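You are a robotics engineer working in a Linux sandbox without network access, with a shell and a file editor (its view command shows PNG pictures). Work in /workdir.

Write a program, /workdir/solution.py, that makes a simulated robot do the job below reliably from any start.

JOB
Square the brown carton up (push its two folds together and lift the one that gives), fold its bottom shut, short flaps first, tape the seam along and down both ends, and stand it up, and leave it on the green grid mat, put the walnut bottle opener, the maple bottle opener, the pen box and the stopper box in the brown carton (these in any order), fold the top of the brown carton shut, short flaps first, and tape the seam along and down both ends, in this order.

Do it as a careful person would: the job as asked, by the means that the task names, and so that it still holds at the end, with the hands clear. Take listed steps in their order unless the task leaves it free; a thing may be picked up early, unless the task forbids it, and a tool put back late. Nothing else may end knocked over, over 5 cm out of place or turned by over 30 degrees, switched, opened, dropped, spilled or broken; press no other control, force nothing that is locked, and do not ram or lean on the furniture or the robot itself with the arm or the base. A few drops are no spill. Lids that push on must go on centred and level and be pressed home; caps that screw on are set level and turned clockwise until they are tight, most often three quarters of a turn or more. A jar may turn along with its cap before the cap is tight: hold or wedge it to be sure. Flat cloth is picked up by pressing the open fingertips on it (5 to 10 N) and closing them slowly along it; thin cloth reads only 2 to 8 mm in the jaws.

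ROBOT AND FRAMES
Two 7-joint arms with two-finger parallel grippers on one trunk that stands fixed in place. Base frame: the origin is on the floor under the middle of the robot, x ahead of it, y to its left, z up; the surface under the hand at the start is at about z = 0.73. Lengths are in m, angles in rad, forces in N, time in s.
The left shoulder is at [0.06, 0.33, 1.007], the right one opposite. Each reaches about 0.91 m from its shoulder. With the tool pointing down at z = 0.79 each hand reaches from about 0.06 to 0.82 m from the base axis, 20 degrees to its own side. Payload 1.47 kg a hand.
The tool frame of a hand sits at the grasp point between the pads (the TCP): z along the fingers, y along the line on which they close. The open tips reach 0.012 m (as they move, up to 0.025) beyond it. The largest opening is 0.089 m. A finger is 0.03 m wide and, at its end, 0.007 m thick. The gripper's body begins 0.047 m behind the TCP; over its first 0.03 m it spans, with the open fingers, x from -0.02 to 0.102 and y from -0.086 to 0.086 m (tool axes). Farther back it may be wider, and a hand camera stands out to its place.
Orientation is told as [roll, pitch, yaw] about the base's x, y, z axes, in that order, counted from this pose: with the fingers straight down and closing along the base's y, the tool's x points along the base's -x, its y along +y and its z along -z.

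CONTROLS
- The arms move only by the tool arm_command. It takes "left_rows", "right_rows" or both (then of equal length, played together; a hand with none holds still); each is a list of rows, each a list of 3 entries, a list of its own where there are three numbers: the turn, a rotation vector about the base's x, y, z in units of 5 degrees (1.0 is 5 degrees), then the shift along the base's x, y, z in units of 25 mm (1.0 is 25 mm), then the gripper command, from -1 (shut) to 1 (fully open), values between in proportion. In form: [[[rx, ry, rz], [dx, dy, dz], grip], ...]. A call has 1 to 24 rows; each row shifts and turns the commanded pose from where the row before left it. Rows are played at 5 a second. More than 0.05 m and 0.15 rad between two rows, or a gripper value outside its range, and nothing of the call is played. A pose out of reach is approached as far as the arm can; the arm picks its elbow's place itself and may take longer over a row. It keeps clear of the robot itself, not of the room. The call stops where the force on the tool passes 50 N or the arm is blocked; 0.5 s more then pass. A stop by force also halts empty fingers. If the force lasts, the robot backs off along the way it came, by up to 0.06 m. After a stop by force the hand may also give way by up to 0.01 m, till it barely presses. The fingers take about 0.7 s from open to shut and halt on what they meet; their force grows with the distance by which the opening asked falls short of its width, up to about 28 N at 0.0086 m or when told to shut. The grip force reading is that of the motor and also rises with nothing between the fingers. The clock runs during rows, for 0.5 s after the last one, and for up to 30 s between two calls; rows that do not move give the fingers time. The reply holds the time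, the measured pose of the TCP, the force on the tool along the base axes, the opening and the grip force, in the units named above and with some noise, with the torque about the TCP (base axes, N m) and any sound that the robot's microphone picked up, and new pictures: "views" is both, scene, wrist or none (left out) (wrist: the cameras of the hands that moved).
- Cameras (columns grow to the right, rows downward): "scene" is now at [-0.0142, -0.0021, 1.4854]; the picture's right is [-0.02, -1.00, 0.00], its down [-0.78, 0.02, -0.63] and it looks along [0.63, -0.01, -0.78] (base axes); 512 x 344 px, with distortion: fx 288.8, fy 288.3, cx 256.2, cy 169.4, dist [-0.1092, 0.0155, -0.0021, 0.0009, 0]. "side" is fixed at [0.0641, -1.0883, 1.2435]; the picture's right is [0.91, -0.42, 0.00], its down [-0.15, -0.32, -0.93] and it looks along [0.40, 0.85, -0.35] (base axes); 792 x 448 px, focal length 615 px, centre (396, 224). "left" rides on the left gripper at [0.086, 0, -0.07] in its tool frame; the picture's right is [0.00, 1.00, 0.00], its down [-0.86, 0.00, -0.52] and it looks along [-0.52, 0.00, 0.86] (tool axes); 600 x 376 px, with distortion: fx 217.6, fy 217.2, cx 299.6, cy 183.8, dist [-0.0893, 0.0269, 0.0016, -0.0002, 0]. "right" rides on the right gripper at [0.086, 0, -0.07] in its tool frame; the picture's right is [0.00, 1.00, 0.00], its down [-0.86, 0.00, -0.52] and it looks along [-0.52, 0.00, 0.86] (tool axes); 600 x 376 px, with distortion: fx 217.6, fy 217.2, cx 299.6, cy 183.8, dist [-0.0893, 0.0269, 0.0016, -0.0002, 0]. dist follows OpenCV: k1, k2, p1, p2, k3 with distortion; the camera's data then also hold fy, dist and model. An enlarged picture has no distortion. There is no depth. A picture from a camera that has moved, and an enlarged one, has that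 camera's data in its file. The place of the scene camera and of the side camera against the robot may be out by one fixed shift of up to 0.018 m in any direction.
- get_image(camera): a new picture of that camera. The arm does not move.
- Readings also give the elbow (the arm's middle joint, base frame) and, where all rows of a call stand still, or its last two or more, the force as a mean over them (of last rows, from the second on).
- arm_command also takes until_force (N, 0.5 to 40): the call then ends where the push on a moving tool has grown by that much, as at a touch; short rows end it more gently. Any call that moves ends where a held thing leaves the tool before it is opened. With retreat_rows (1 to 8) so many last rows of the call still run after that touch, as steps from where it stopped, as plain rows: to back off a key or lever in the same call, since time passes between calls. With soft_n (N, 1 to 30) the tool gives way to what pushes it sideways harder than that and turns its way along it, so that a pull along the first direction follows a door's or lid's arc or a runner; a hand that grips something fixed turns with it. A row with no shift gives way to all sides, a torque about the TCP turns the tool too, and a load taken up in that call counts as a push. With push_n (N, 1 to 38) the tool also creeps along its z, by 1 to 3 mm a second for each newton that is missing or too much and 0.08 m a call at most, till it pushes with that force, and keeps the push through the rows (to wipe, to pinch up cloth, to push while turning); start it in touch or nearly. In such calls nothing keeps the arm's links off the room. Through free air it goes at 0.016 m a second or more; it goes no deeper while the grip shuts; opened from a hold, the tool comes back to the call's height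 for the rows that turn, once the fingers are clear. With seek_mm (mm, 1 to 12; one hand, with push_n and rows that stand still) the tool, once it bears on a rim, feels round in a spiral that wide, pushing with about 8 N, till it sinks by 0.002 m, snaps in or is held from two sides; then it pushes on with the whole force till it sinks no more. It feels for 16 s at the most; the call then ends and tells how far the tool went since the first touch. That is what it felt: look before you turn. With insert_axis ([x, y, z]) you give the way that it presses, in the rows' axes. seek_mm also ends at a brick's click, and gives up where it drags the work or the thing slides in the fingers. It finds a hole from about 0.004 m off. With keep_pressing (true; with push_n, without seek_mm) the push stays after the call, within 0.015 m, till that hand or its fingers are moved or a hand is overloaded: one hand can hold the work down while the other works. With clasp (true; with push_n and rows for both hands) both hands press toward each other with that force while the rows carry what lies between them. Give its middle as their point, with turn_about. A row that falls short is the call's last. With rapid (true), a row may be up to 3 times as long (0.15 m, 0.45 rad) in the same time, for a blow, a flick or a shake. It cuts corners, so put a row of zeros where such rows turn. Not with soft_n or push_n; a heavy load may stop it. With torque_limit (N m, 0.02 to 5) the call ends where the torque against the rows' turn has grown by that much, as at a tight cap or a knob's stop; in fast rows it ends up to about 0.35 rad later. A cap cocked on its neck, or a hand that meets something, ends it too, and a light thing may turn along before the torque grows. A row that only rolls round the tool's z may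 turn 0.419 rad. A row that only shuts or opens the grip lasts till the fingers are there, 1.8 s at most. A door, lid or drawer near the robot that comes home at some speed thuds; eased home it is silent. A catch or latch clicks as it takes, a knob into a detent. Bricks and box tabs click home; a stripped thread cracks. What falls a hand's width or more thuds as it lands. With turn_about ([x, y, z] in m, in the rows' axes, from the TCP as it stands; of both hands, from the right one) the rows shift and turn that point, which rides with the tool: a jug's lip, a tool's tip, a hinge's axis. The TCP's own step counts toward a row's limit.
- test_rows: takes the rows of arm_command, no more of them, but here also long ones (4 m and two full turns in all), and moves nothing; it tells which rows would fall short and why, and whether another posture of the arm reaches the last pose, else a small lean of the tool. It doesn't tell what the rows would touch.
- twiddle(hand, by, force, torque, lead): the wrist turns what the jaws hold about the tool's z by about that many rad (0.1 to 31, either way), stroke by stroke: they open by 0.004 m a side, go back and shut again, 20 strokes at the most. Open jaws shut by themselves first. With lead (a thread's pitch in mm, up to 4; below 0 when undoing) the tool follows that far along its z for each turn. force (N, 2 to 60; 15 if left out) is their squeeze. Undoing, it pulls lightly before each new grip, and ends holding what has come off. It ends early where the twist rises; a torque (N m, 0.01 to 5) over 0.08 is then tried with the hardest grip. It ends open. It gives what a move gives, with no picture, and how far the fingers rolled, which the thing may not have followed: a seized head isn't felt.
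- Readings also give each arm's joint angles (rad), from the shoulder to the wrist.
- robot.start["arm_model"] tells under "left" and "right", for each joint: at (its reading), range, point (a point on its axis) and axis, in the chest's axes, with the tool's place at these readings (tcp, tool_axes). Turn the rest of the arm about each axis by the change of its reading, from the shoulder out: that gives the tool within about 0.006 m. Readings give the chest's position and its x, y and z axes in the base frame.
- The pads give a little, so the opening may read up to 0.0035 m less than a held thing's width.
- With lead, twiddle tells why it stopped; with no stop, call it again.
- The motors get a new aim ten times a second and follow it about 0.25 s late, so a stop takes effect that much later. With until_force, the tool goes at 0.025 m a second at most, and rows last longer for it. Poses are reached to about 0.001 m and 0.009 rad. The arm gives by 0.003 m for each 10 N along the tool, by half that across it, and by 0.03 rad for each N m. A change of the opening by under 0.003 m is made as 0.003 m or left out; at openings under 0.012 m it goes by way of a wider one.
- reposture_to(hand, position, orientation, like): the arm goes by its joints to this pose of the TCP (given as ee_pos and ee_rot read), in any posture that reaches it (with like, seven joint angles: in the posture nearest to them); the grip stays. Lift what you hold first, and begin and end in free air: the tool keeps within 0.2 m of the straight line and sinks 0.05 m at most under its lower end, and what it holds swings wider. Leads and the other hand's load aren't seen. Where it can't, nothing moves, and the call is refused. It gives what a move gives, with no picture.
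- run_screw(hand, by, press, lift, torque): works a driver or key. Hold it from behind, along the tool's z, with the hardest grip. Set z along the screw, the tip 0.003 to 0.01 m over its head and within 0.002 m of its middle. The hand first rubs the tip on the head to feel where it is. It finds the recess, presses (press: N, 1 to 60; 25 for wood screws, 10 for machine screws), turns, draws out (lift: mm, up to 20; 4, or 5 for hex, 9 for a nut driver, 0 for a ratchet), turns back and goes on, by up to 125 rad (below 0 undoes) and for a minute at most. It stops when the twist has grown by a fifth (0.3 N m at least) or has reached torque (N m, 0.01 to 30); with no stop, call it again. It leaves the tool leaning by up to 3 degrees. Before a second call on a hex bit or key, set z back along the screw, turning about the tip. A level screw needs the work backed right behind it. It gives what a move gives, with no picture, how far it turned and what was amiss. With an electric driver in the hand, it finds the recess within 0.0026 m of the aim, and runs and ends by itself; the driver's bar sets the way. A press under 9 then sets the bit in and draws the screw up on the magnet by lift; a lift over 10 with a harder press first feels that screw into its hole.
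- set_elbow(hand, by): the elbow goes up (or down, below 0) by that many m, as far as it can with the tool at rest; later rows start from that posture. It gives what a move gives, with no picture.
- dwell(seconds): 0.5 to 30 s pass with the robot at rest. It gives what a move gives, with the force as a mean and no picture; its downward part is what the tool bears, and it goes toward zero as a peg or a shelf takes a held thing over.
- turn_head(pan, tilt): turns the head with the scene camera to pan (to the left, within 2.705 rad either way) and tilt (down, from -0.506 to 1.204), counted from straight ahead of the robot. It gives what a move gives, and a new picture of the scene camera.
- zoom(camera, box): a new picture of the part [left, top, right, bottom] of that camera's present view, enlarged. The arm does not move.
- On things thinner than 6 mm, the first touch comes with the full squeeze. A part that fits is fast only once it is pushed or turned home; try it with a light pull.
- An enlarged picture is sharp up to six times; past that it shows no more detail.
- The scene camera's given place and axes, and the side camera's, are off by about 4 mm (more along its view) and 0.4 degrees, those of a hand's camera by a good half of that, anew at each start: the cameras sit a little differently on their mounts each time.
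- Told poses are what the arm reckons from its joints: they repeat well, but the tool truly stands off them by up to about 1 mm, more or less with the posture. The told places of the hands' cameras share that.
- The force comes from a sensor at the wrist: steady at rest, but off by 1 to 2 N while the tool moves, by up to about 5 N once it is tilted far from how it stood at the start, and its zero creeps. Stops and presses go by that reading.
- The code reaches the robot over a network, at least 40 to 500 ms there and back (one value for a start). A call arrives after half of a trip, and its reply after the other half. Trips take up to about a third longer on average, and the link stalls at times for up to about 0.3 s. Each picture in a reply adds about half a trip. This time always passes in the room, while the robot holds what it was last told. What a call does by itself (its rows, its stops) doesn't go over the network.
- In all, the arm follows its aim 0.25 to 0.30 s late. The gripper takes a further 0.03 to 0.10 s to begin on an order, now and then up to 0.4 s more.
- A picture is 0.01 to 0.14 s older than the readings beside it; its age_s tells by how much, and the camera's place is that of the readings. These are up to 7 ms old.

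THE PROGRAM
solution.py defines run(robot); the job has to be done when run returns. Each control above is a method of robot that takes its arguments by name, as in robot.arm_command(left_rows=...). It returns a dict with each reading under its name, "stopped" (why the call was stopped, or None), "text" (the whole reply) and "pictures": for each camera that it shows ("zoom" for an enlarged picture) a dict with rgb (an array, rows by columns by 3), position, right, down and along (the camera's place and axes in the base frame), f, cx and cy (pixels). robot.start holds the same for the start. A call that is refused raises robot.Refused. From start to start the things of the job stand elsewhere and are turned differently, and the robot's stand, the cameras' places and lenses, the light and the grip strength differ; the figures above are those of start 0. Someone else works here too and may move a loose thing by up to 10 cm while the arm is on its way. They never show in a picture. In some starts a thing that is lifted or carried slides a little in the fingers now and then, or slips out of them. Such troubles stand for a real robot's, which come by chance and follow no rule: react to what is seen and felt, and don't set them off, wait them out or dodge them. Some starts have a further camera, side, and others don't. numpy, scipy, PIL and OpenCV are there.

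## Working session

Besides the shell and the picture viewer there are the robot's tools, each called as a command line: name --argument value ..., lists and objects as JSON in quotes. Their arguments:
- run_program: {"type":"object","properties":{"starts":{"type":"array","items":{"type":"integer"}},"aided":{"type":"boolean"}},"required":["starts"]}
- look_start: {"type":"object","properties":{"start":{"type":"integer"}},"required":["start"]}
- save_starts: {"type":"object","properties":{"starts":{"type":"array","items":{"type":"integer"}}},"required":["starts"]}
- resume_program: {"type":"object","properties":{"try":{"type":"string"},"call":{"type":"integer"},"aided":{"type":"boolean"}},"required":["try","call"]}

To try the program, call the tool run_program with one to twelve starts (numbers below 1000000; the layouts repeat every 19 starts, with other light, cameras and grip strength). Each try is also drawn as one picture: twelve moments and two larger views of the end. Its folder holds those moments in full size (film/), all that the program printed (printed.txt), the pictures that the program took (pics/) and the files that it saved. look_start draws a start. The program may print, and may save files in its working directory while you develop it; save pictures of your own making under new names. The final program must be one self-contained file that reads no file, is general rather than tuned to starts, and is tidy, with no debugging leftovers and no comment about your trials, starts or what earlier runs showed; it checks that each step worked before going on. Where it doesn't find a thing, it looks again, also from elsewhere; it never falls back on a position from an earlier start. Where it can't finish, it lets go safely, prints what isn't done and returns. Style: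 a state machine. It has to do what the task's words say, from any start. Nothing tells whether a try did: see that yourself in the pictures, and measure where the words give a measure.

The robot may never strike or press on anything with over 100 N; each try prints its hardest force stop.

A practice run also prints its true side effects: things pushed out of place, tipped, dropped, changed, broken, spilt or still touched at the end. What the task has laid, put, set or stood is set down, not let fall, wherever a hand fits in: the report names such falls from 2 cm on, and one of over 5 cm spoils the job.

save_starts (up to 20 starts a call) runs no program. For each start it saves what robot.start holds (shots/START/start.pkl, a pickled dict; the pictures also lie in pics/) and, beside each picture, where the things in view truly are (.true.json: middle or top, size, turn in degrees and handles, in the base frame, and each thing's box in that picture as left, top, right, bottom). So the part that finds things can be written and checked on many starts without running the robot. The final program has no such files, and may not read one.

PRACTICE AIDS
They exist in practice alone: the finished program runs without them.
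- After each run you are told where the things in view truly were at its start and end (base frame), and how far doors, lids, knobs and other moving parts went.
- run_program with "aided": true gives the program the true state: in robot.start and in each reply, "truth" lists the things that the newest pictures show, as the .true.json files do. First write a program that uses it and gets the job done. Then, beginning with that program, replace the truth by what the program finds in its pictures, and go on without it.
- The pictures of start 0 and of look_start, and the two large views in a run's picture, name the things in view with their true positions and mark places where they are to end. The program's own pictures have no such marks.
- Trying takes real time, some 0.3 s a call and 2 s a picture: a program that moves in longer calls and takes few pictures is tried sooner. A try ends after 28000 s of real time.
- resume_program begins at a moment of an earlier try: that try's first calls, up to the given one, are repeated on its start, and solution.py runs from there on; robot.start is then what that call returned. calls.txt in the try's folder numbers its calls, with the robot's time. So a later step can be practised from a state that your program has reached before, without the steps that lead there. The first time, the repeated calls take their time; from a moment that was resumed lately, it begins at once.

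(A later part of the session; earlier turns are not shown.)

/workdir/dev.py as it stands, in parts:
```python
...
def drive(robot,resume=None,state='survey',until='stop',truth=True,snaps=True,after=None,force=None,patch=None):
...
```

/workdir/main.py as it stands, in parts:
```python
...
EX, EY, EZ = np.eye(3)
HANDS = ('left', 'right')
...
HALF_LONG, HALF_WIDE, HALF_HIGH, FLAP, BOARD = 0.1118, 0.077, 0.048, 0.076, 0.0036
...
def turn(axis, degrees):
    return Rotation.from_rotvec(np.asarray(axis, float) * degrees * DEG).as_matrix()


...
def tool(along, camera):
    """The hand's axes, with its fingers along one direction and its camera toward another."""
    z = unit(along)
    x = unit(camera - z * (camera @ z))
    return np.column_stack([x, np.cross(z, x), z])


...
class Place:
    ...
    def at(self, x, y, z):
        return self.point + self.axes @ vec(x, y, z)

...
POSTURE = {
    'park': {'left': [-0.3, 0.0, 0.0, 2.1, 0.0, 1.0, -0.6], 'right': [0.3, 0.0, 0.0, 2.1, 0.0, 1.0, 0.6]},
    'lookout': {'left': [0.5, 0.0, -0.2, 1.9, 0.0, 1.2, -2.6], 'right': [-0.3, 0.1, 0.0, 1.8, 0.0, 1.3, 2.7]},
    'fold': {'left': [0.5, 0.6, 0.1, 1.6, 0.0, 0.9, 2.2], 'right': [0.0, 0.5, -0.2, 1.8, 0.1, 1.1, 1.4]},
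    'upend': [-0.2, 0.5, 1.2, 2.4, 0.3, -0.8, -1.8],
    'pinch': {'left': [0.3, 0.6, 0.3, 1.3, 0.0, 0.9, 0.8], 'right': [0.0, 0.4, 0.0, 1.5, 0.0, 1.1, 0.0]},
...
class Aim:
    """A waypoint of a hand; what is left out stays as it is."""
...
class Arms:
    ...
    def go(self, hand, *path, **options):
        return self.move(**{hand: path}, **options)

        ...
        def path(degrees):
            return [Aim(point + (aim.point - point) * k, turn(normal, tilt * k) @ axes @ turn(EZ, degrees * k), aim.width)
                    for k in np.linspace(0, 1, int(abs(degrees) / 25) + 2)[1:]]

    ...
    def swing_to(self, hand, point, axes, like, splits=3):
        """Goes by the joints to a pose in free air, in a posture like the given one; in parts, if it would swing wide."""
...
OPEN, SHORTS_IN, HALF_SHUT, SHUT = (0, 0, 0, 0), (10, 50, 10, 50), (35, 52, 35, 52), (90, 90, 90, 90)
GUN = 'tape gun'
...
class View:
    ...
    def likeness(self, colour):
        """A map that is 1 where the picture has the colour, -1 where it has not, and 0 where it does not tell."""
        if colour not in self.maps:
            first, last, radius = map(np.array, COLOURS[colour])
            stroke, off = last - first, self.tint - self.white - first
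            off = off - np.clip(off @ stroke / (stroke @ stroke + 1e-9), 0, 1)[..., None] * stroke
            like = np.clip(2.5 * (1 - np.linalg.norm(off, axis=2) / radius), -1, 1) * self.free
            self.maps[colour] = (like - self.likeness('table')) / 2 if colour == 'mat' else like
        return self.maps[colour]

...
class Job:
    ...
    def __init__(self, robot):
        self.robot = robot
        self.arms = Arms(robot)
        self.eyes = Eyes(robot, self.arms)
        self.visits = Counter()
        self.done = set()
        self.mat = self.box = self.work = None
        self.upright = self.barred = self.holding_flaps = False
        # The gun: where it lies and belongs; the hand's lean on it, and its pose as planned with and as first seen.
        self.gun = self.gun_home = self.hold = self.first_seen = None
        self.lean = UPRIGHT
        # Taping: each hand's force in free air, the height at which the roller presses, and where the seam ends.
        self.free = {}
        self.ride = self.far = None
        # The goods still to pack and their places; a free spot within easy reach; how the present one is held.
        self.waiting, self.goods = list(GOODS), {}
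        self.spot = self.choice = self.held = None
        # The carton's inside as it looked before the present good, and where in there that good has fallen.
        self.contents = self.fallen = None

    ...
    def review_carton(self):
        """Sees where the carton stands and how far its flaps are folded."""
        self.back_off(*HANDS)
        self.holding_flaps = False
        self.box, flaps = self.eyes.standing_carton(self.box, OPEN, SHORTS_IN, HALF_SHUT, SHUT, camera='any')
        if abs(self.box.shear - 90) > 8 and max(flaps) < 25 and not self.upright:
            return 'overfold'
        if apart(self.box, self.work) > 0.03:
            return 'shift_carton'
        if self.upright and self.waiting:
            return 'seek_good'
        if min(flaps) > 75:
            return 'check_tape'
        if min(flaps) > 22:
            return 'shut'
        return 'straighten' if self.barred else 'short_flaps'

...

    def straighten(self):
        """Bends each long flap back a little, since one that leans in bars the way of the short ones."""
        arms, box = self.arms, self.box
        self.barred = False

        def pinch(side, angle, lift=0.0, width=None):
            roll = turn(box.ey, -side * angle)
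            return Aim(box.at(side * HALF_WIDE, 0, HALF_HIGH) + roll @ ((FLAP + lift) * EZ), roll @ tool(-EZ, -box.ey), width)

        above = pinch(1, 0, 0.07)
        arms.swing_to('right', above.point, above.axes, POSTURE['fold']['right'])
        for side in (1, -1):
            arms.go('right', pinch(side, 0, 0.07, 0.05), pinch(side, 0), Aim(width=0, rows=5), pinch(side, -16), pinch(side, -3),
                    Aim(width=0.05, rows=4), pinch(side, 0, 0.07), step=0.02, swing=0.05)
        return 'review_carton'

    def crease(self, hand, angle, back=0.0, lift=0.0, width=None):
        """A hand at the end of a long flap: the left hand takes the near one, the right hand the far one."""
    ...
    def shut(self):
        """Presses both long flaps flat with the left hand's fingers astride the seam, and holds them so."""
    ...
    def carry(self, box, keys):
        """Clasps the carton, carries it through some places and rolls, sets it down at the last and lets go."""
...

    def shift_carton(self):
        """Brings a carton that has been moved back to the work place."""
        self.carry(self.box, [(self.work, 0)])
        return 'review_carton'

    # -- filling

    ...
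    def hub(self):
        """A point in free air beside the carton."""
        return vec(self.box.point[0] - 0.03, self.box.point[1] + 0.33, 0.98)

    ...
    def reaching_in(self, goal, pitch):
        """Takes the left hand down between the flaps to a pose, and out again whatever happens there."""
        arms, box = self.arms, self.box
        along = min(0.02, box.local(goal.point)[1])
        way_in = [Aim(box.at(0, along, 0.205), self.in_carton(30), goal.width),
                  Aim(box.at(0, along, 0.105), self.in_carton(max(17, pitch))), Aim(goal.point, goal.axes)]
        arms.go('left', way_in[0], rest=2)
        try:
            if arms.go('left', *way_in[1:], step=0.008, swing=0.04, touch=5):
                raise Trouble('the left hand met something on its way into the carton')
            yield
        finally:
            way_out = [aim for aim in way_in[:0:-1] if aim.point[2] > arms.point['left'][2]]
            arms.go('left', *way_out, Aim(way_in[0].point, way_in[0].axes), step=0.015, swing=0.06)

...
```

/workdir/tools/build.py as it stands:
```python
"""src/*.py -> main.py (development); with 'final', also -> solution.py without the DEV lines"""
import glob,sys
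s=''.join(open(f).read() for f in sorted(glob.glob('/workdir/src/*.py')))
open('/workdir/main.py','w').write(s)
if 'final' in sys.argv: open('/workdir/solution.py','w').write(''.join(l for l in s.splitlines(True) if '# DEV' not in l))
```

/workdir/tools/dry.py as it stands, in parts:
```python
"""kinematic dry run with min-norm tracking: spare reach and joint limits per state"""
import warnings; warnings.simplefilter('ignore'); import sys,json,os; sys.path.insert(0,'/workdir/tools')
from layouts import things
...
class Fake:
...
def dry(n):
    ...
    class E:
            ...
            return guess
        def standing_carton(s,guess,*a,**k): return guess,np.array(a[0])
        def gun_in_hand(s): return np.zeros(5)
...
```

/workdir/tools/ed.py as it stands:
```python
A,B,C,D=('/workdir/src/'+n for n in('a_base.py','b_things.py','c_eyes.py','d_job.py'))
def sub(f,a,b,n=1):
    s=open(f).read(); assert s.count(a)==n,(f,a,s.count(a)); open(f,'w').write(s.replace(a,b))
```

```bash
cd /workdir && tools/py - <<'E'
import sys; sys.path.insert(0,'/workdir/tools')
from ed import *
sub(C,'''            self.maps[colour] = (like - self.likeness('table')) / 2 if colour == 'mat' else like
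''','''            if colour == 'mat':
                like = (like - self.likeness('table')) / 2
            if colour == GUN and self.camera in HANDS:
                # From above, the glossy roll may look as pale as the carton.
                like = np.maximum(like, self.likeness('carton'))
            self.maps[colour] = like
''')
# one-handed shift
sub(D,'''        def pinch(side, angle, lift=0.0, width=None):
            roll = turn(box.ey, -side * angle)
            return Aim(box.at(side * HALF_WIDE, 0, HALF_HIGH) + roll @ ((FLAP + lift) * EZ), roll @ tool(-EZ, -box.ey), width)

        above = pinch(1, 0, 0.07)
        arms.swing_to('right', above.point, above.axes, POSTURE['fold']['right'])
        for side in (1, -1):
            arms.go('right', pinch(side, 0, 0.07, 0.05), pinch(side, 0), Aim(width=0, rows=5), pinch(side, -16), pinch(side, -3),
                    Aim(width=0.05, rows=4), pinch(side, 0, 0.07), step=0.02, swing=0.05)
        return 'review_carton'
''','''        self.barred = False
        for side in (1, -1):
            self.pinch_flap(side, 0, (self.box, -16), (self.box, -3))
        return 'review_carton'

    def shift_carton(self):
        """Brings a carton that has been moved back to the work place: by its near flap, or clasped if it is shut."""
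        if self.flaps[0] > 60:
            self.carry(self.box, [(self.work, 0)])
        else:
            self.pinch_flap(-1, self.flaps[0], (self.work, self.flaps[0]))
        self.box = self.work
        return 'review_carton'
''')
sub(D,'''    def straighten(self):
        """Bends each long flap back a little, since one that leans in bars the way of the short ones."""
        arms, box = self.arms, self.box
        self.barred = False

''','''    def pinch_flap(self, side, angle, *keys):
        """Takes a long flap by the middle of its edge, and leads it through some places of the carton and angles of its own."""
        def pinch(box, angle, lift=0.0, width=None):
            roll = turn(box.ey, -side * angle)
            return Aim(box.at(side * HALF_WIDE, 0, HALF_HIGH) + roll @ ((FLAP + lift) * EZ), roll @ tool(-EZ, -box.ey), width)

        above = pinch(self.box, angle, 0.07)
        self.arms.swing_to('right', above.point, above.axes, POSTURE['fold']['right'])
        self.arms.go('right', Aim(width=0.05, rows=4), pinch(self.box, angle), Aim(width=0, rows=5), *(pinch(*key) for key in keys),
                     Aim(width=0.05, rows=4), pinch(*keys[-1], 0.07), step=0.012, swing=0.05)

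    def straighten(self):
        """Bends each long flap back a little, since one that leans in bars the way of the short ones."""
''')
sub(D,'''    def shift_carton(self):
        """Brings a carton that has been moved back to the work place."""
        self.carry(self.box, [(self.work, 0)])
        return 'review_carton'

''','')
sub(D,'''        self.box, flaps = self.eyes.standing_carton(self.box, OPEN, SHORTS_IN, HALF_SHUT, SHUT, camera='any')
        if abs(self.box.shear - 90) > 8 and max(flaps) < 25 and not self.upright:''','''        self.box, self.flaps = self.eyes.standing_carton(self.box, OPEN, SHORTS_IN, HALF_SHUT, SHUT, camera='any')
        if abs(self.box.shear - 90) > 8 and max(self.flaps) < 25 and not self.upright:''')
sub(D,"        if min(flaps) > 75:","        if min(self.flaps) > 75:")
sub(D,"        if min(flaps) > 22:","        if min(self.flaps) > 22:")
sub(D,"self.mat = self.box = self.work = None","self.mat = self.box = self.work = self.flaps = None")
# higher pass
sub(D,"self.box.point[1] + 0.33, 0.98)","self.box.point[1] + 0.33, 1.02)")
sub(D,"        arms.go('left', way_in[0], rest=2)\n","        arms.go('left', Aim(box.at(0, 0.02, 0.245), way_in[0].axes), way_in[0], rest=2)\n")
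E
python3 tools/build.py; sed -i 's/standing_carton(s,guess,\*a,\*\*k): return guess,np.array(a\[0\])/standing_carton(s,guess,*a,**k): return guess,np.array(a[0])/' tools/dry.py; python3 tools/dry.py 2>&1 | cut -c1-230; cat > solution.py <<'E'
import sys; sys.path.insert(0,'/workdir')
from dev import *
def run(robot): drive(robot,resume='/workdir/runs/075_start147/m233_review_carton.pkl',until='short_flaps',snaps=False)
E
```

```text
0 [ 0.55 -0.15] 44 [] 
1 [ 0.55 -0.15] 44 [] 
2 [ 0.596 -0.192] 47 ['drag', 'fetch sto'] square:1095 lreach -0.003; square:1098 lreach 0.007; square:1129 lreach -0.004; square:1132 lreach 0.002; upend:1161 lreach 0.003; upend:1163 lreach 0.005; last_end:1467 lreach 0.006; lea
3 [ 0.55 -0.15] 47 ['drag'] 
4 [ 0.55 -0.1 ] 46 [] 
5 [ 0.55 -0.15] 44 [] 
6 [ 0.55 -0.15] 47 ['fetch sto'] 
7 [ 0.596 -0.15 ] 45 ['drag'] 
8 [ 0.55 -0.15] 45 [] 
9 [ 0.55  -0.179] 45 ['drag'] 
10 [ 0.528 -0.1  ] 48 ['drag'] 
11 [ 0.55 -0.1 ] 47 [] picksto:1632 lreach 0.005
12 [ 0.55 -0.17] 48 ['fetch sto'] 
13 [ 0.55 -0.15] 46 ['fetch sto'] 
14 [ 0.55 -0.15] 45 ['drag'] 
15 [ 0.55 -0.15] 46 ['fetch sto'] 
16 [ 0.55 -0.15] 48 ['drag', 'fetch sto'] pickpen:1632 lreach 0.006
17 [ 0.55  -0.165] 44 [] 
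18 [ 0.596 -0.15 ] 46 ['fetch pen'] 
```

resume_program --try "075_start147" --call 233 --aided true

```text
start 147: the program ran to its end; ended at 720 s after 103 calls; force stops 0; side effects: none; picture: runs/078_start147/film.png
truly, at the start (base frame, m): brown carton middle [0.586, -0.155, 0.732], turned -87.0 degrees; green grid mat top [0.538, -0.21, 0.73], turned -90.0 degrees; walnut bottle opener middle [0.539, 0.045, 0.741], turned -98.0 degrees; brown carton inside top [0.544, -0.156, 0.808], turned -87.0 degrees; maple bottle opener middle [0.526, 0.178, 0.741], turned 73.0 degrees; pen box middle [0.702, 0.049, 0.743], turned -106.0 degrees; stopper box middle [0.723, 0.208, 0.749], turned 49.0 degrees; brown carton back wall middle [0.592, -0.304, 0.741], turned to 178.0 degrees (shut 90.0, open 0.0); brown carton back bottom flap middle [0.506, -0.308, 0.741], turned to 0.0 degrees (shut 90.0, open 0.0); brown carton right bottom flap middle [0.512, -0.343, 0.734], turned to -0.0 degrees (shut 90.0, open 0.0); brown carton back top flap middle [0.679, -0.3, 0.741], turned to 0.0 degrees (shut 90.0, open 0.0); brown carton front bottom flap middle [0.5, -0.158, 0.732], turned to 0.0 degrees (shut 90.0, open 0.0); brown carton left wall middle [0.584, -0.119, 0.738], turned to 2.0 degrees (shut 90.0, open 0.0); brown carton left bottom flap middle [0.502, -0.123, 0.738], turned to 0.0 degrees (shut 90.0, open 0.0); brown carton front top flap middle [0.672, -0.151, 0.732], turned to 0.0 degrees (shut 90.0, open 0.0); red tape gun middle [0.572, -0.496, 0.759], turned 30.0 degrees
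truly, at the end (base frame, m): brown carton middle [0.627, -0.137, 0.78], turned -79.0 degrees; green grid mat top [0.538, -0.21, 0.73], turned -90.0 degrees; walnut bottle opener middle [0.549, -0.191, 0.77], turned -162.0 degrees; brown carton inside top [0.551, -0.151, 0.738], turned -79.0 degrees; maple bottle opener middle [0.554, -0.192, 0.748], turned 16.0 degrees; pen box middle [0.543, -0.175, 0.793], turned -162.0 degrees; stopper box middle [0.572, -0.093, 0.756], turned 108.0 degrees; red tape gun middle [0.571, -0.496, 0.759], turned 30.0 degrees; catcher bottom middle [0.588, 0.627, 0.762], turned -90.0 degrees; brown carton right top flap middle [0.572, -0.261, 0.862], turned to 0.6 degrees (shut 90.0, open 0.0); notched catcher side middle [0.588, 0.675, 0.766], turned -90.0 degrees
truly, parts that move: brown carton back wall turns from 90 (shut) to 0 (open) degrees: 178 at the start, 45.8 to 178 on the way, 90.3 at the end; brown carton back bottom flap turns from 90 (shut) to 0 (open) degrees: 0 at the start, -13.8 to 90.3 on the way, 89.9 at the end; brown carton right bottom flap turns from 90 (shut) to 0 (open) degrees: -0 at the start, -0.2 to 90.8 on the way, 89.7 at the end; brown carton back top flap turns from 90 (shut) to 0 (open) degrees: 0 at the start, -1.7 to 5.4 on the way, -1.5 at the end; brown carton front bottom flap turns from 90 (shut) to 0 (open) degrees: 0 at the start, 0 to 90.3 on the way, 89.9 at the end; brown carton left wall turns from 90 (shut) to 0 (open) degrees: 2 at the start, 2 to 134.2 on the way, 89.7 at the end; brown carton left bottom flap turns from 90 (shut) to 0 (open) degrees: 0 at the start, -0.6 to 90.9 on the way, 89.7 at the end; brown carton front top flap turns from 90 (shut) to 0 (open) degrees: 0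 at the start, -1.5 to 3.4 on the way, -1.4 at the end
233:review_carton 242:shift_carton 245:review_carton 250:seek_good 257:pick !! pick: the stopper box slipped out of the left hand
265:review_goods 265:review_carton 270:seek_good 277:pick 284:stow 297:pick 304:stow 316:pick 323:stow real 167
```

```bash
cd /workdir && cat solution.py | head -20 && wc -l src/* main.py && ls runs | tail -8
```

```text
import sys; sys.path.insert(0,'/workdir')
from dev import *
def run(robot): drive(robot,resume='/workdir/runs/075_start147/m233_review_carton.pkl',until='short_flaps',snaps=False)
   386 src/a_base.py
   134 src/b_things.py
   349 src/c_eyes.py
   915 src/d_job.py
  1784 main.py
  3568 total
075_start135
075_start140
075_start143
075_start147
075_start151
076_start140
077_start140
078_start147
```

```bash
cd /workdir && cat src/a_base.py
```

```text
"""Squares, tapes, fills and closes a carton with two arms and a tape gun."""
import re
from collections import Counter, namedtuple
from contextlib import contextmanager, suppress
from itertools import product

import cv2
import numpy as np
from scipy import ndimage
from scipy.optimize import least_squares
from scipy.spatial.transform import Rotation

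DEG = np.pi / 180
EX, EY, EZ = np.eye(3)
HANDS = ('left', 'right')
SIDE = {'left': 1, 'right': -1}
HAND_DOWN = np.diag([-1.0, 1.0, -1.0])
WIDEST = 0.089
FINGER_HALF = 0.015
WRIST, REACH = 0.247, 0.705
TABLE = 0.73

# The carton, between the middles of its boards.
HALF_LONG, HALF_WIDE, HALF_HIGH, FLAP, BOARD = 0.1118, 0.077, 0.048, 0.076, 0.0036
TOP, END = HALF_HIGH + BOARD / 2, HALF_LONG + BOARD / 2
ON_FLAPS = TABLE + FLAP + HALF_HIGH
WORK_YAW = 15
MAT = (0.3, 0.45)

# The tape gun in its own frame: x from the handle to the nose, z up as it lies.
GUN_HEIGHT = 0.029
GUN_GRASP = np.array([-0.0605, -0.017, 0.003])
GUN_ROLLER = np.array([0.141, -0.051, 0.0])
ROLLER_RADIUS = 0.012
TAIL = 0.043


class Trouble(Exception):
    """A step did not go as planned."""


# ---------------------------------------------------------------- geometry

def vec(*numbers):
    return np.array(numbers, float)


def unit(v):
    return v / (np.linalg.norm(v, axis=-1, keepdims=True) + 1e-12)


def sin(degrees):
    return np.sin(degrees * DEG)


def cos(degrees):
    return np.cos(degrees * DEG)


def turn(axis, degrees):
    return Rotation.from_rotvec(np.asarray(axis, float) * degrees * DEG).as_matrix()


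def turn_vector(rotation):
    return Rotation.from_matrix(rotation).as_rotvec()


def tool(along, camera):
    """The hand's axes, with its fingers along one direction and its camera toward another."""
    z = unit(along)
    x = unit(camera - z * (camera @ z))
    return np.column_stack([x, np.cross(z, x), z])


def leaning(camera, toward, degrees):
    """A hand that points down, with its wrist leaning toward a level direction."""
    return turn(unit(np.cross(EZ, toward)), degrees) @ tool(-EZ, camera)


def tip_reach(width):
    """How far the fingertips stand beyond the TCP at an opening."""
    return np.interp(width, [0, 0.03, 0.05, 0.07, WIDEST], [0.025, 0.025, 0.023, 0.019, 0.012])


class Place:
    """A level frame: where a thing is and how it is turned; also the carton's shear, and the side that the gun rests on."""

    def __init__(self, x, y, z, yaw, shear=90.0, rest='plate'):
        self.point, self.yaw, self.shear, self.rest = vec(x, y, z), yaw, shear, rest
        self.axes = turn(EZ, yaw)
        self.ex, self.ey, _ = self.axes.T

    def at(self, x, y, z):
        return self.point + self.axes @ vec(x, y, z)

    def local(self, points):
        return (points - self.point) @ self.axes


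# ---------------------------------------------------------------- motion

# Joint angles about which the arms work.
POSTURE = {
    'park': {'left': [-0.3, 0.0, 0.0, 2.1, 0.0, 1.0, -0.6], 'right': [0.3, 0.0, 0.0, 2.1, 0.0, 1.0, 0.6]},
    'lookout': {'left': [0.5, 0.0, -0.2, 1.9, 0.0, 1.2, -2.6], 'right': [-0.3, 0.1, 0.0, 1.8, 0.0, 1.3, 2.7]},
    'fold': {'left': [0.5, 0.6, 0.1, 1.6, 0.0, 0.9, 2.2], 'right': [0.0, 0.5, -0.2, 1.8, 0.1, 1.1, 1.4]},
    'upend': [-0.2, 0.5, 1.2, 2.4, 0.3, -0.8, -1.8],
    'pinch': {'left': [0.3, 0.6, 0.3, 1.3, 0.0, 0.9, 0.8], 'right': [0.0, 0.4, 0.0, 1.5, 0.0, 1.1, 0.0]},
    'gun': [-0.3, 0.3, 0.0, 1.8, 0.0, 0.9, 2.5],
    'tipped': [-0.7, 0.5, 0.1, 1.8, 0.5, 1.2, 2.2],
    'tape': [-0.3, 0.38, -0.2, 2.32, 0.05, -0.7, 1.3],
    'aside': [0.1, 0.12, -0.2, 1.23, 0.2, 1.76, -1.4],
    'fill': [-0.3, 0.2, 0.0, 1.8, 0.0, 1.1, 0.0],
    'clasp': {'left': [0.6, 0.3, -0.3, 2.3, 1.9, 1.1, -2.5], 'right': [-0.6, 0.9, 0.4, 1.4, 0.6, 1.5, -2.2]},
}
PARK = {'left': vec(0.36, 0.52, 1.12), 'right': vec(0.36, -0.56, 1.12)}
ASIDE = vec(0.55, 0.33, 1.2)
LOOKOUT = {'left': vec(0.45, 0.05, 1.06), 'right': vec(0.48, -0.52, 1.06)}


class Chain:
    """The kinematics of one arm, used to pick postures that keep clear of the joints' limits."""

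    def __init__(self, model, chest, chest_axes):
        self.zero = np.array(model['at'])
        self.low, self.high = np.array(model['range']).T
        self.points = chest + np.array(model['point']) @ chest_axes
        self.axes = np.array(model['axis']) @ chest_axes
        self.tcp = chest + np.array(model['tcp']) @ chest_axes
        self.tool = (np.array(model['tool_axes']) @ chest_axes).T

    def forward(self, joints):
        turns = Rotation.from_rotvec(self.axes * (joints - self.zero)[:, None]).as_matrix()
        rotation, shift, points, axes = np.eye(3), np.zeros(3), [], []
        for point, axis, turned in zip(self.points, self.axes, turns):
            points.append(rotation @ point + shift)
            axes.append(rotation @ axis)
            shift, rotation = shift + rotation @ (point - turned @ point), rotation @ turned
        tcp = rotation @ self.tcp + shift
        jacobian = np.vstack([np.cross(axes, tcp - points).T, 0.3 * np.array(axes).T])
        return tcp, rotation @ self.tool, jacobian, points

    def room(self, joints):
        return np.minimum(joints - self.low, self.high - joints).min()

    def solve(self, point, axes, seed, ease=True):
        """The joint angles near the seed that reach a pose, eased off their limits; None if there are none."""
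        joints = np.clip(seed, self.low, self.high)
        for count in range(0 if ease else 15, 60):
            tcp, rotation, jacobian, _ = self.forward(joints)
            error = np.r_[point - tcp, 0.3 * turn_vector(axes @ rotation.T)]
            if count >= 15 and np.linalg.norm(error) < 3e-4:
                return joints
            away = 2 * (np.clip(joints, self.low + 0.2, self.high - 0.2) - joints) * (count < 15)
            if ease and count >= 15:
                jacobian = jacobian * (np.abs(joints - np.clip(joints, self.low + 0.03, self.high - 0.03)) == 0)
            inverse = jacobian.T @ np.linalg.inv(jacobian @ jacobian.T + 1e-4 * np.eye(6))
            step = inverse @ (error - jacobian @ away) + away
            joints = np.clip(joints + step * min(1, 0.3 / (np.abs(step).max() + 1e-9)), self.low, self.high)
        return None


class Aim:
    """A waypoint of a hand; what is left out stays as it is."""

    def __init__(self, point=None, axes=None, width=None, rows=1):
        self.point, self.axes, self.width, self.rows = point, axes, width, rows


class Arms:
    """Keeps the commanded poses of the hands and turns waypoints into rows."""

    def __init__(self, robot):
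        self.robot = robot
        self.reading = robot.start
        chest = np.array(robot.start['chest position']), np.array(robot.start['chest axes'])
        self.chain = {hand: Chain(robot.start['arm_model'][hand], *chest) for hand in HANDS}
        self.point, self.axes, self.loads = {}, {}, {}
        self.sounds = ''
        self.opening = {hand: self.width(hand) for hand in HANDS}
        for hand in HANDS:
            self.sync(hand)

    def pose(self, hand):
        turned = Rotation.from_euler('xyz', self.reading[hand + '_ee_rot']).as_matrix()
        return np.array(self.reading[hand + '_ee_pos']), turned @ HAND_DOWN

    def force(self, hand):
        return np.array(self.reading[hand + '_ft_force'])

    def width(self, hand):
        return self.reading[hand + '_gripper_width']

    def joints(self, hand):
        return np.array(self.reading[hand + '_joint angles'])

    def spare_reach(self, hand, aim):
        """How much farther from the shoulder the wrist could be in a pose."""
        return REACH - np.linalg.norm(aim.point - WRIST * aim.axes[:, 2] - self.chain[hand].points[1])

    def reachable(self, hand, aim):
        """A pose, drawn back toward the robot where the arm is too short for it."""
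        return Aim(aim.point - 1.2 * max(0.0, 0.02 - self.spare_reach(hand, aim)) * EX, aim.axes, aim.width)

    def balls(self, camera):
        """Balls (x, y, z, radius) that cover those parts of the arms that a camera may see."""
        balls = []
        for hand in HANDS:
            point, axes = self.pose(hand)
            half, tip = self.width(hand) / 2, tip_reach(self.width(hand))
            parts = [(x, side * (half + y), z, radius) for side in (1, -1) for x in (-0.009, 0.009) for y, z, radius in
                     ((0.003, tip - 0.005, 0.01), (0.004, tip - 0.017, 0.011), (0.008, tip - 0.032, 0.015),
                      (0.018, -0.035, 0.02), (0.02, -0.055, 0.025))]
            if camera != hand:
                parts += [(0, 0, z, 0.06) for z in (-0.095, -0.13, -0.17, -0.21)] + [(0.085, 0, -0.09, 0.04)]
                joints = self.chain[hand].forward(self.joints(hand))[3]
                balls += [(*centre, 0.075) for first, last in zip(joints, joints[1:]) for centre in np.linspace(first, last, 7)]
            balls += [(*(point + axes @ part[:3]), part[3]) for part in parts]
        return np.array(balls)

    def heard(self, sound):
        """Whether a sound was picked up since this was last asked."""
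        sounds, self.sounds = self.sounds, ''
        return sound in sounds

    def sync(self, hand):
        self.point[hand], self.axes[hand] = self.pose(hand)

    def _rows(self, paths, step, swing):
        """Cuts the paths into rows; each row comes with the state that it ends in."""
        state = {hand: (self.point[hand], self.axes[hand], self.opening[hand]) for hand in paths}
        rows = {hand: [] for hand in paths}
        for index in range(max(map(len, paths.values()))):
            legs, count = {}, 1
            for hand, path in paths.items():
                aim = path[index] if index < len(path) else Aim()
                point, axes, width = state[hand]
                shift = np.zeros(3) if aim.point is None else aim.point - point
                twist = np.zeros(3) if aim.axes is None else turn_vector(aim.axes @ axes.T)
                legs[hand] = shift, twist, width if aim.width is None else aim.width
                length = max(np.linalg.norm(shift) / step, np.linalg.norm(twist) / swing)
                count = max(count, aim.rows, int(np.ceil(length - 1e-6)))
            for hand, (shift, twist, width) in legs.items():
                grip = float(np.clip(2 * width / WIDEST - 1, -1, 1))
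                row = [(twist / count / (5 * DEG)).tolist(), (shift / count / 0.025).tolist(), grip]
                for _ in range(count):
                    point, axes, _ = state[hand]
                    state[hand] = point + shift / count, turn(twist, 1 / count / DEG) @ axes, width
                    rows[hand].append((row, state[hand]))
        return rows

    def move(self, step=0.04, swing=0.12, rest=0, touch=None, **paths):
        """Runs each named hand through its waypoints. Tells whether a touch ended the move."""
        paths = {hand: list(path) for hand, path in paths.items()}
        if rest:
            longest = max(map(len, paths.values()))
            for path in paths.values():
                path += [Aim()] * (longest - len(path)) + [Aim(rows=rest)]
        rows = self._rows(paths, step, swing)
        options = {} if touch is None else {'until_force': touch}
        for first in range(0, max(map(len, rows.values())), 24):
            part = {hand: rows[hand][first:first + 24] for hand in rows}
            self.reading = self.robot.arm_command(**{hand + '_rows': [row for row, _ in part[hand]] for hand in part}, **options)
            self.sounds += ' '.join(re.findall('^heard.*', self.reading['text'], re.MULTILINE))
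            for hand in part:
                self.point[hand], self.axes[hand], self.opening[hand] = part[hand][-1][1]
            why = self.reading['stopped']
            if why:
                for hand in HANDS:
                    self.sync(hand)
            self.check_loads()
            if why:
                if 'left the tool' in why:
                    reached = first + int(re.search(r'\d+', why).group()) - 1
                    return self.move(step, swing, 0, touch,
                                     **{hand: [Aim(*state) for _, state in rows[hand][reached:]] for hand in rows})
                if touch is None:
                    raise Trouble(why)
                return True
            for hand in part:
                self._check_arrival(hand)
        return False

    def check_loads(self):
        for hand, (name, width) in list(self.loads.items()):
            if self.width(hand) < width / 2:
                del self.loads[hand]
                raise Trouble(f'the {name} slipped out of the {hand} hand')

    def _check_arrival(self, hand):
        slack = 0.005 + 0.0008 * np.linalg.norm(self.force(hand))
        miss = np.linalg.norm(self.pose(hand)[0] - self.point[hand])
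        if miss > slack:
            self.sync(hand)
            if miss > 0.03:
                raise Trouble(f'the {hand} hand fell short by {miss:.3f} m')

    def go(self, hand, *path, **options):
        return self.move(**{hand: path}, **options)

    def shift(self, hand, by, **options):
        return self.go(hand, Aim(self.point[hand] + by), **options)

    def grasp(self, hand, name, least, most):
        """Shuts the fingers on a thing of a known width, which from then on is watched for slipping out."""
        self.go(hand, Aim(width=0, rows=5))
        if not least < self.width(hand) < most:
            raise Trouble(f'the {hand} hand did not get hold of the {name}')
        self.loads[hand] = name, self.width(hand)

    def release(self, hand, width):
        self.loads.pop(hand, None)
        self.go(hand, Aim(width=width, rows=4))

    def approach(self, newtons=6, **paths):
        """A slow move on which nothing ought to be met."""
        if self.move(step=0.005, swing=0.05, touch=newtons, **paths):
            raise Trouble('a hand met something on its way')

    def wind(self, hand, aim, **options):
        """Goes straight to a pose in free air, rolling the wrist the way round that keeps it off its limit."""
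        point, axes, chain = self.point[hand], self.axes[hand], self.chain[hand]
        normal = np.cross(axes[:, 2], aim.axes[:, 2])
        tilt = np.arctan2(np.linalg.norm(normal), axes[:, 2] @ aim.axes[:, 2]) / DEG
        normal = unit(normal)
        roll = turn_vector((turn(normal, tilt) @ axes).T @ aim.axes)[2] / DEG

        def path(degrees):
            return [Aim(point + (aim.point - point) * k, turn(normal, tilt * k) @ axes @ turn(EZ, degrees * k), aim.width)
                    for k in np.linspace(0, 1, int(abs(degrees) / 25) + 2)[1:]]

        def room(waypoints):
            joints = self.joints(hand)
            for waypoint in waypoints:
                joints = chain.solve(waypoint.point, waypoint.axes, joints, ease=False)
                if joints is None:
                    return -1.0
            return chain.high[6] - abs(joints[6])

        short, long = path(roll), path(roll - np.copysign(360, roll))
        self.go(hand, *(short if room(short) >= min(0.3, room(long)) else long), **options)

    def swing_to(self, hand, point, axes, like, splits=3):
        """Goes by the joints to a pose in free air, in a posture like the given one; in parts, if it would swing wide."""
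        chain, start = self.chain[hand], self.joints(hand)
        solved = chain.solve(point, axes, np.array(like))
        goal = np.array(like) if solved is None else solved
        way = np.array([chain.forward(joints)[0] for joints in np.linspace(start, goal, 9)])
        sag = way[[0, -1], 2].min() - way[:, 2].min()
        bow = np.linalg.norm(way - np.linspace(way[0], way[-1], 9), axis=1).max()
        if not splits or solved is None or (sag < 0.025 and bow < 0.2):
            angles = Rotation.from_matrix(axes @ HAND_DOWN).as_euler('xyz')
            try:
                self.reading = self.robot.reposture_to(
                    hand=hand, position=point.tolist(), orientation=angles.tolist(), like=goal.tolist())
            except self.robot.Refused:
                if not splits:
                    raise
            else:
                self.sync(hand)
                self.check_loads()
                if self.reading['stopped']:
                    raise Trouble(f"a change of posture was stopped: {self.reading['stopped']}")
                return
        between = (start + goal) / 2
        between += np.linalg.pinv(chain.forward(between)[2][:3]) @ ((sag + 0.03) * EZ)
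        self.swing_to(hand, *chain.forward(between)[:2], between, splits - 1)
        self.swing_to(hand, point, axes, goal, splits - 1)

    def park(self, *hands):
        for hand in hands:
            self.swing_to(hand, PARK[hand], tool(-EZ, EX), POSTURE['park'][hand])

    def press(self, hand, way, newtons, free, stiffness, most):
        """Creeps along a direction till the push over the free reading is as asked. Returns the way gone."""
        gone = 0.0
        for _ in range(14):
            lack = newtons + (self.force(hand) - free) @ way
            if -0.4 * newtons < lack < 0.2 * newtons:
                return gone
            step = np.clip(lack / stiffness, -0.004, 0.004)
            gone += step
            if gone > most:
                break
            self.shift(hand, step * way, rest=2)
        raise Trouble(f'the {hand} hand found nothing to press on')
```

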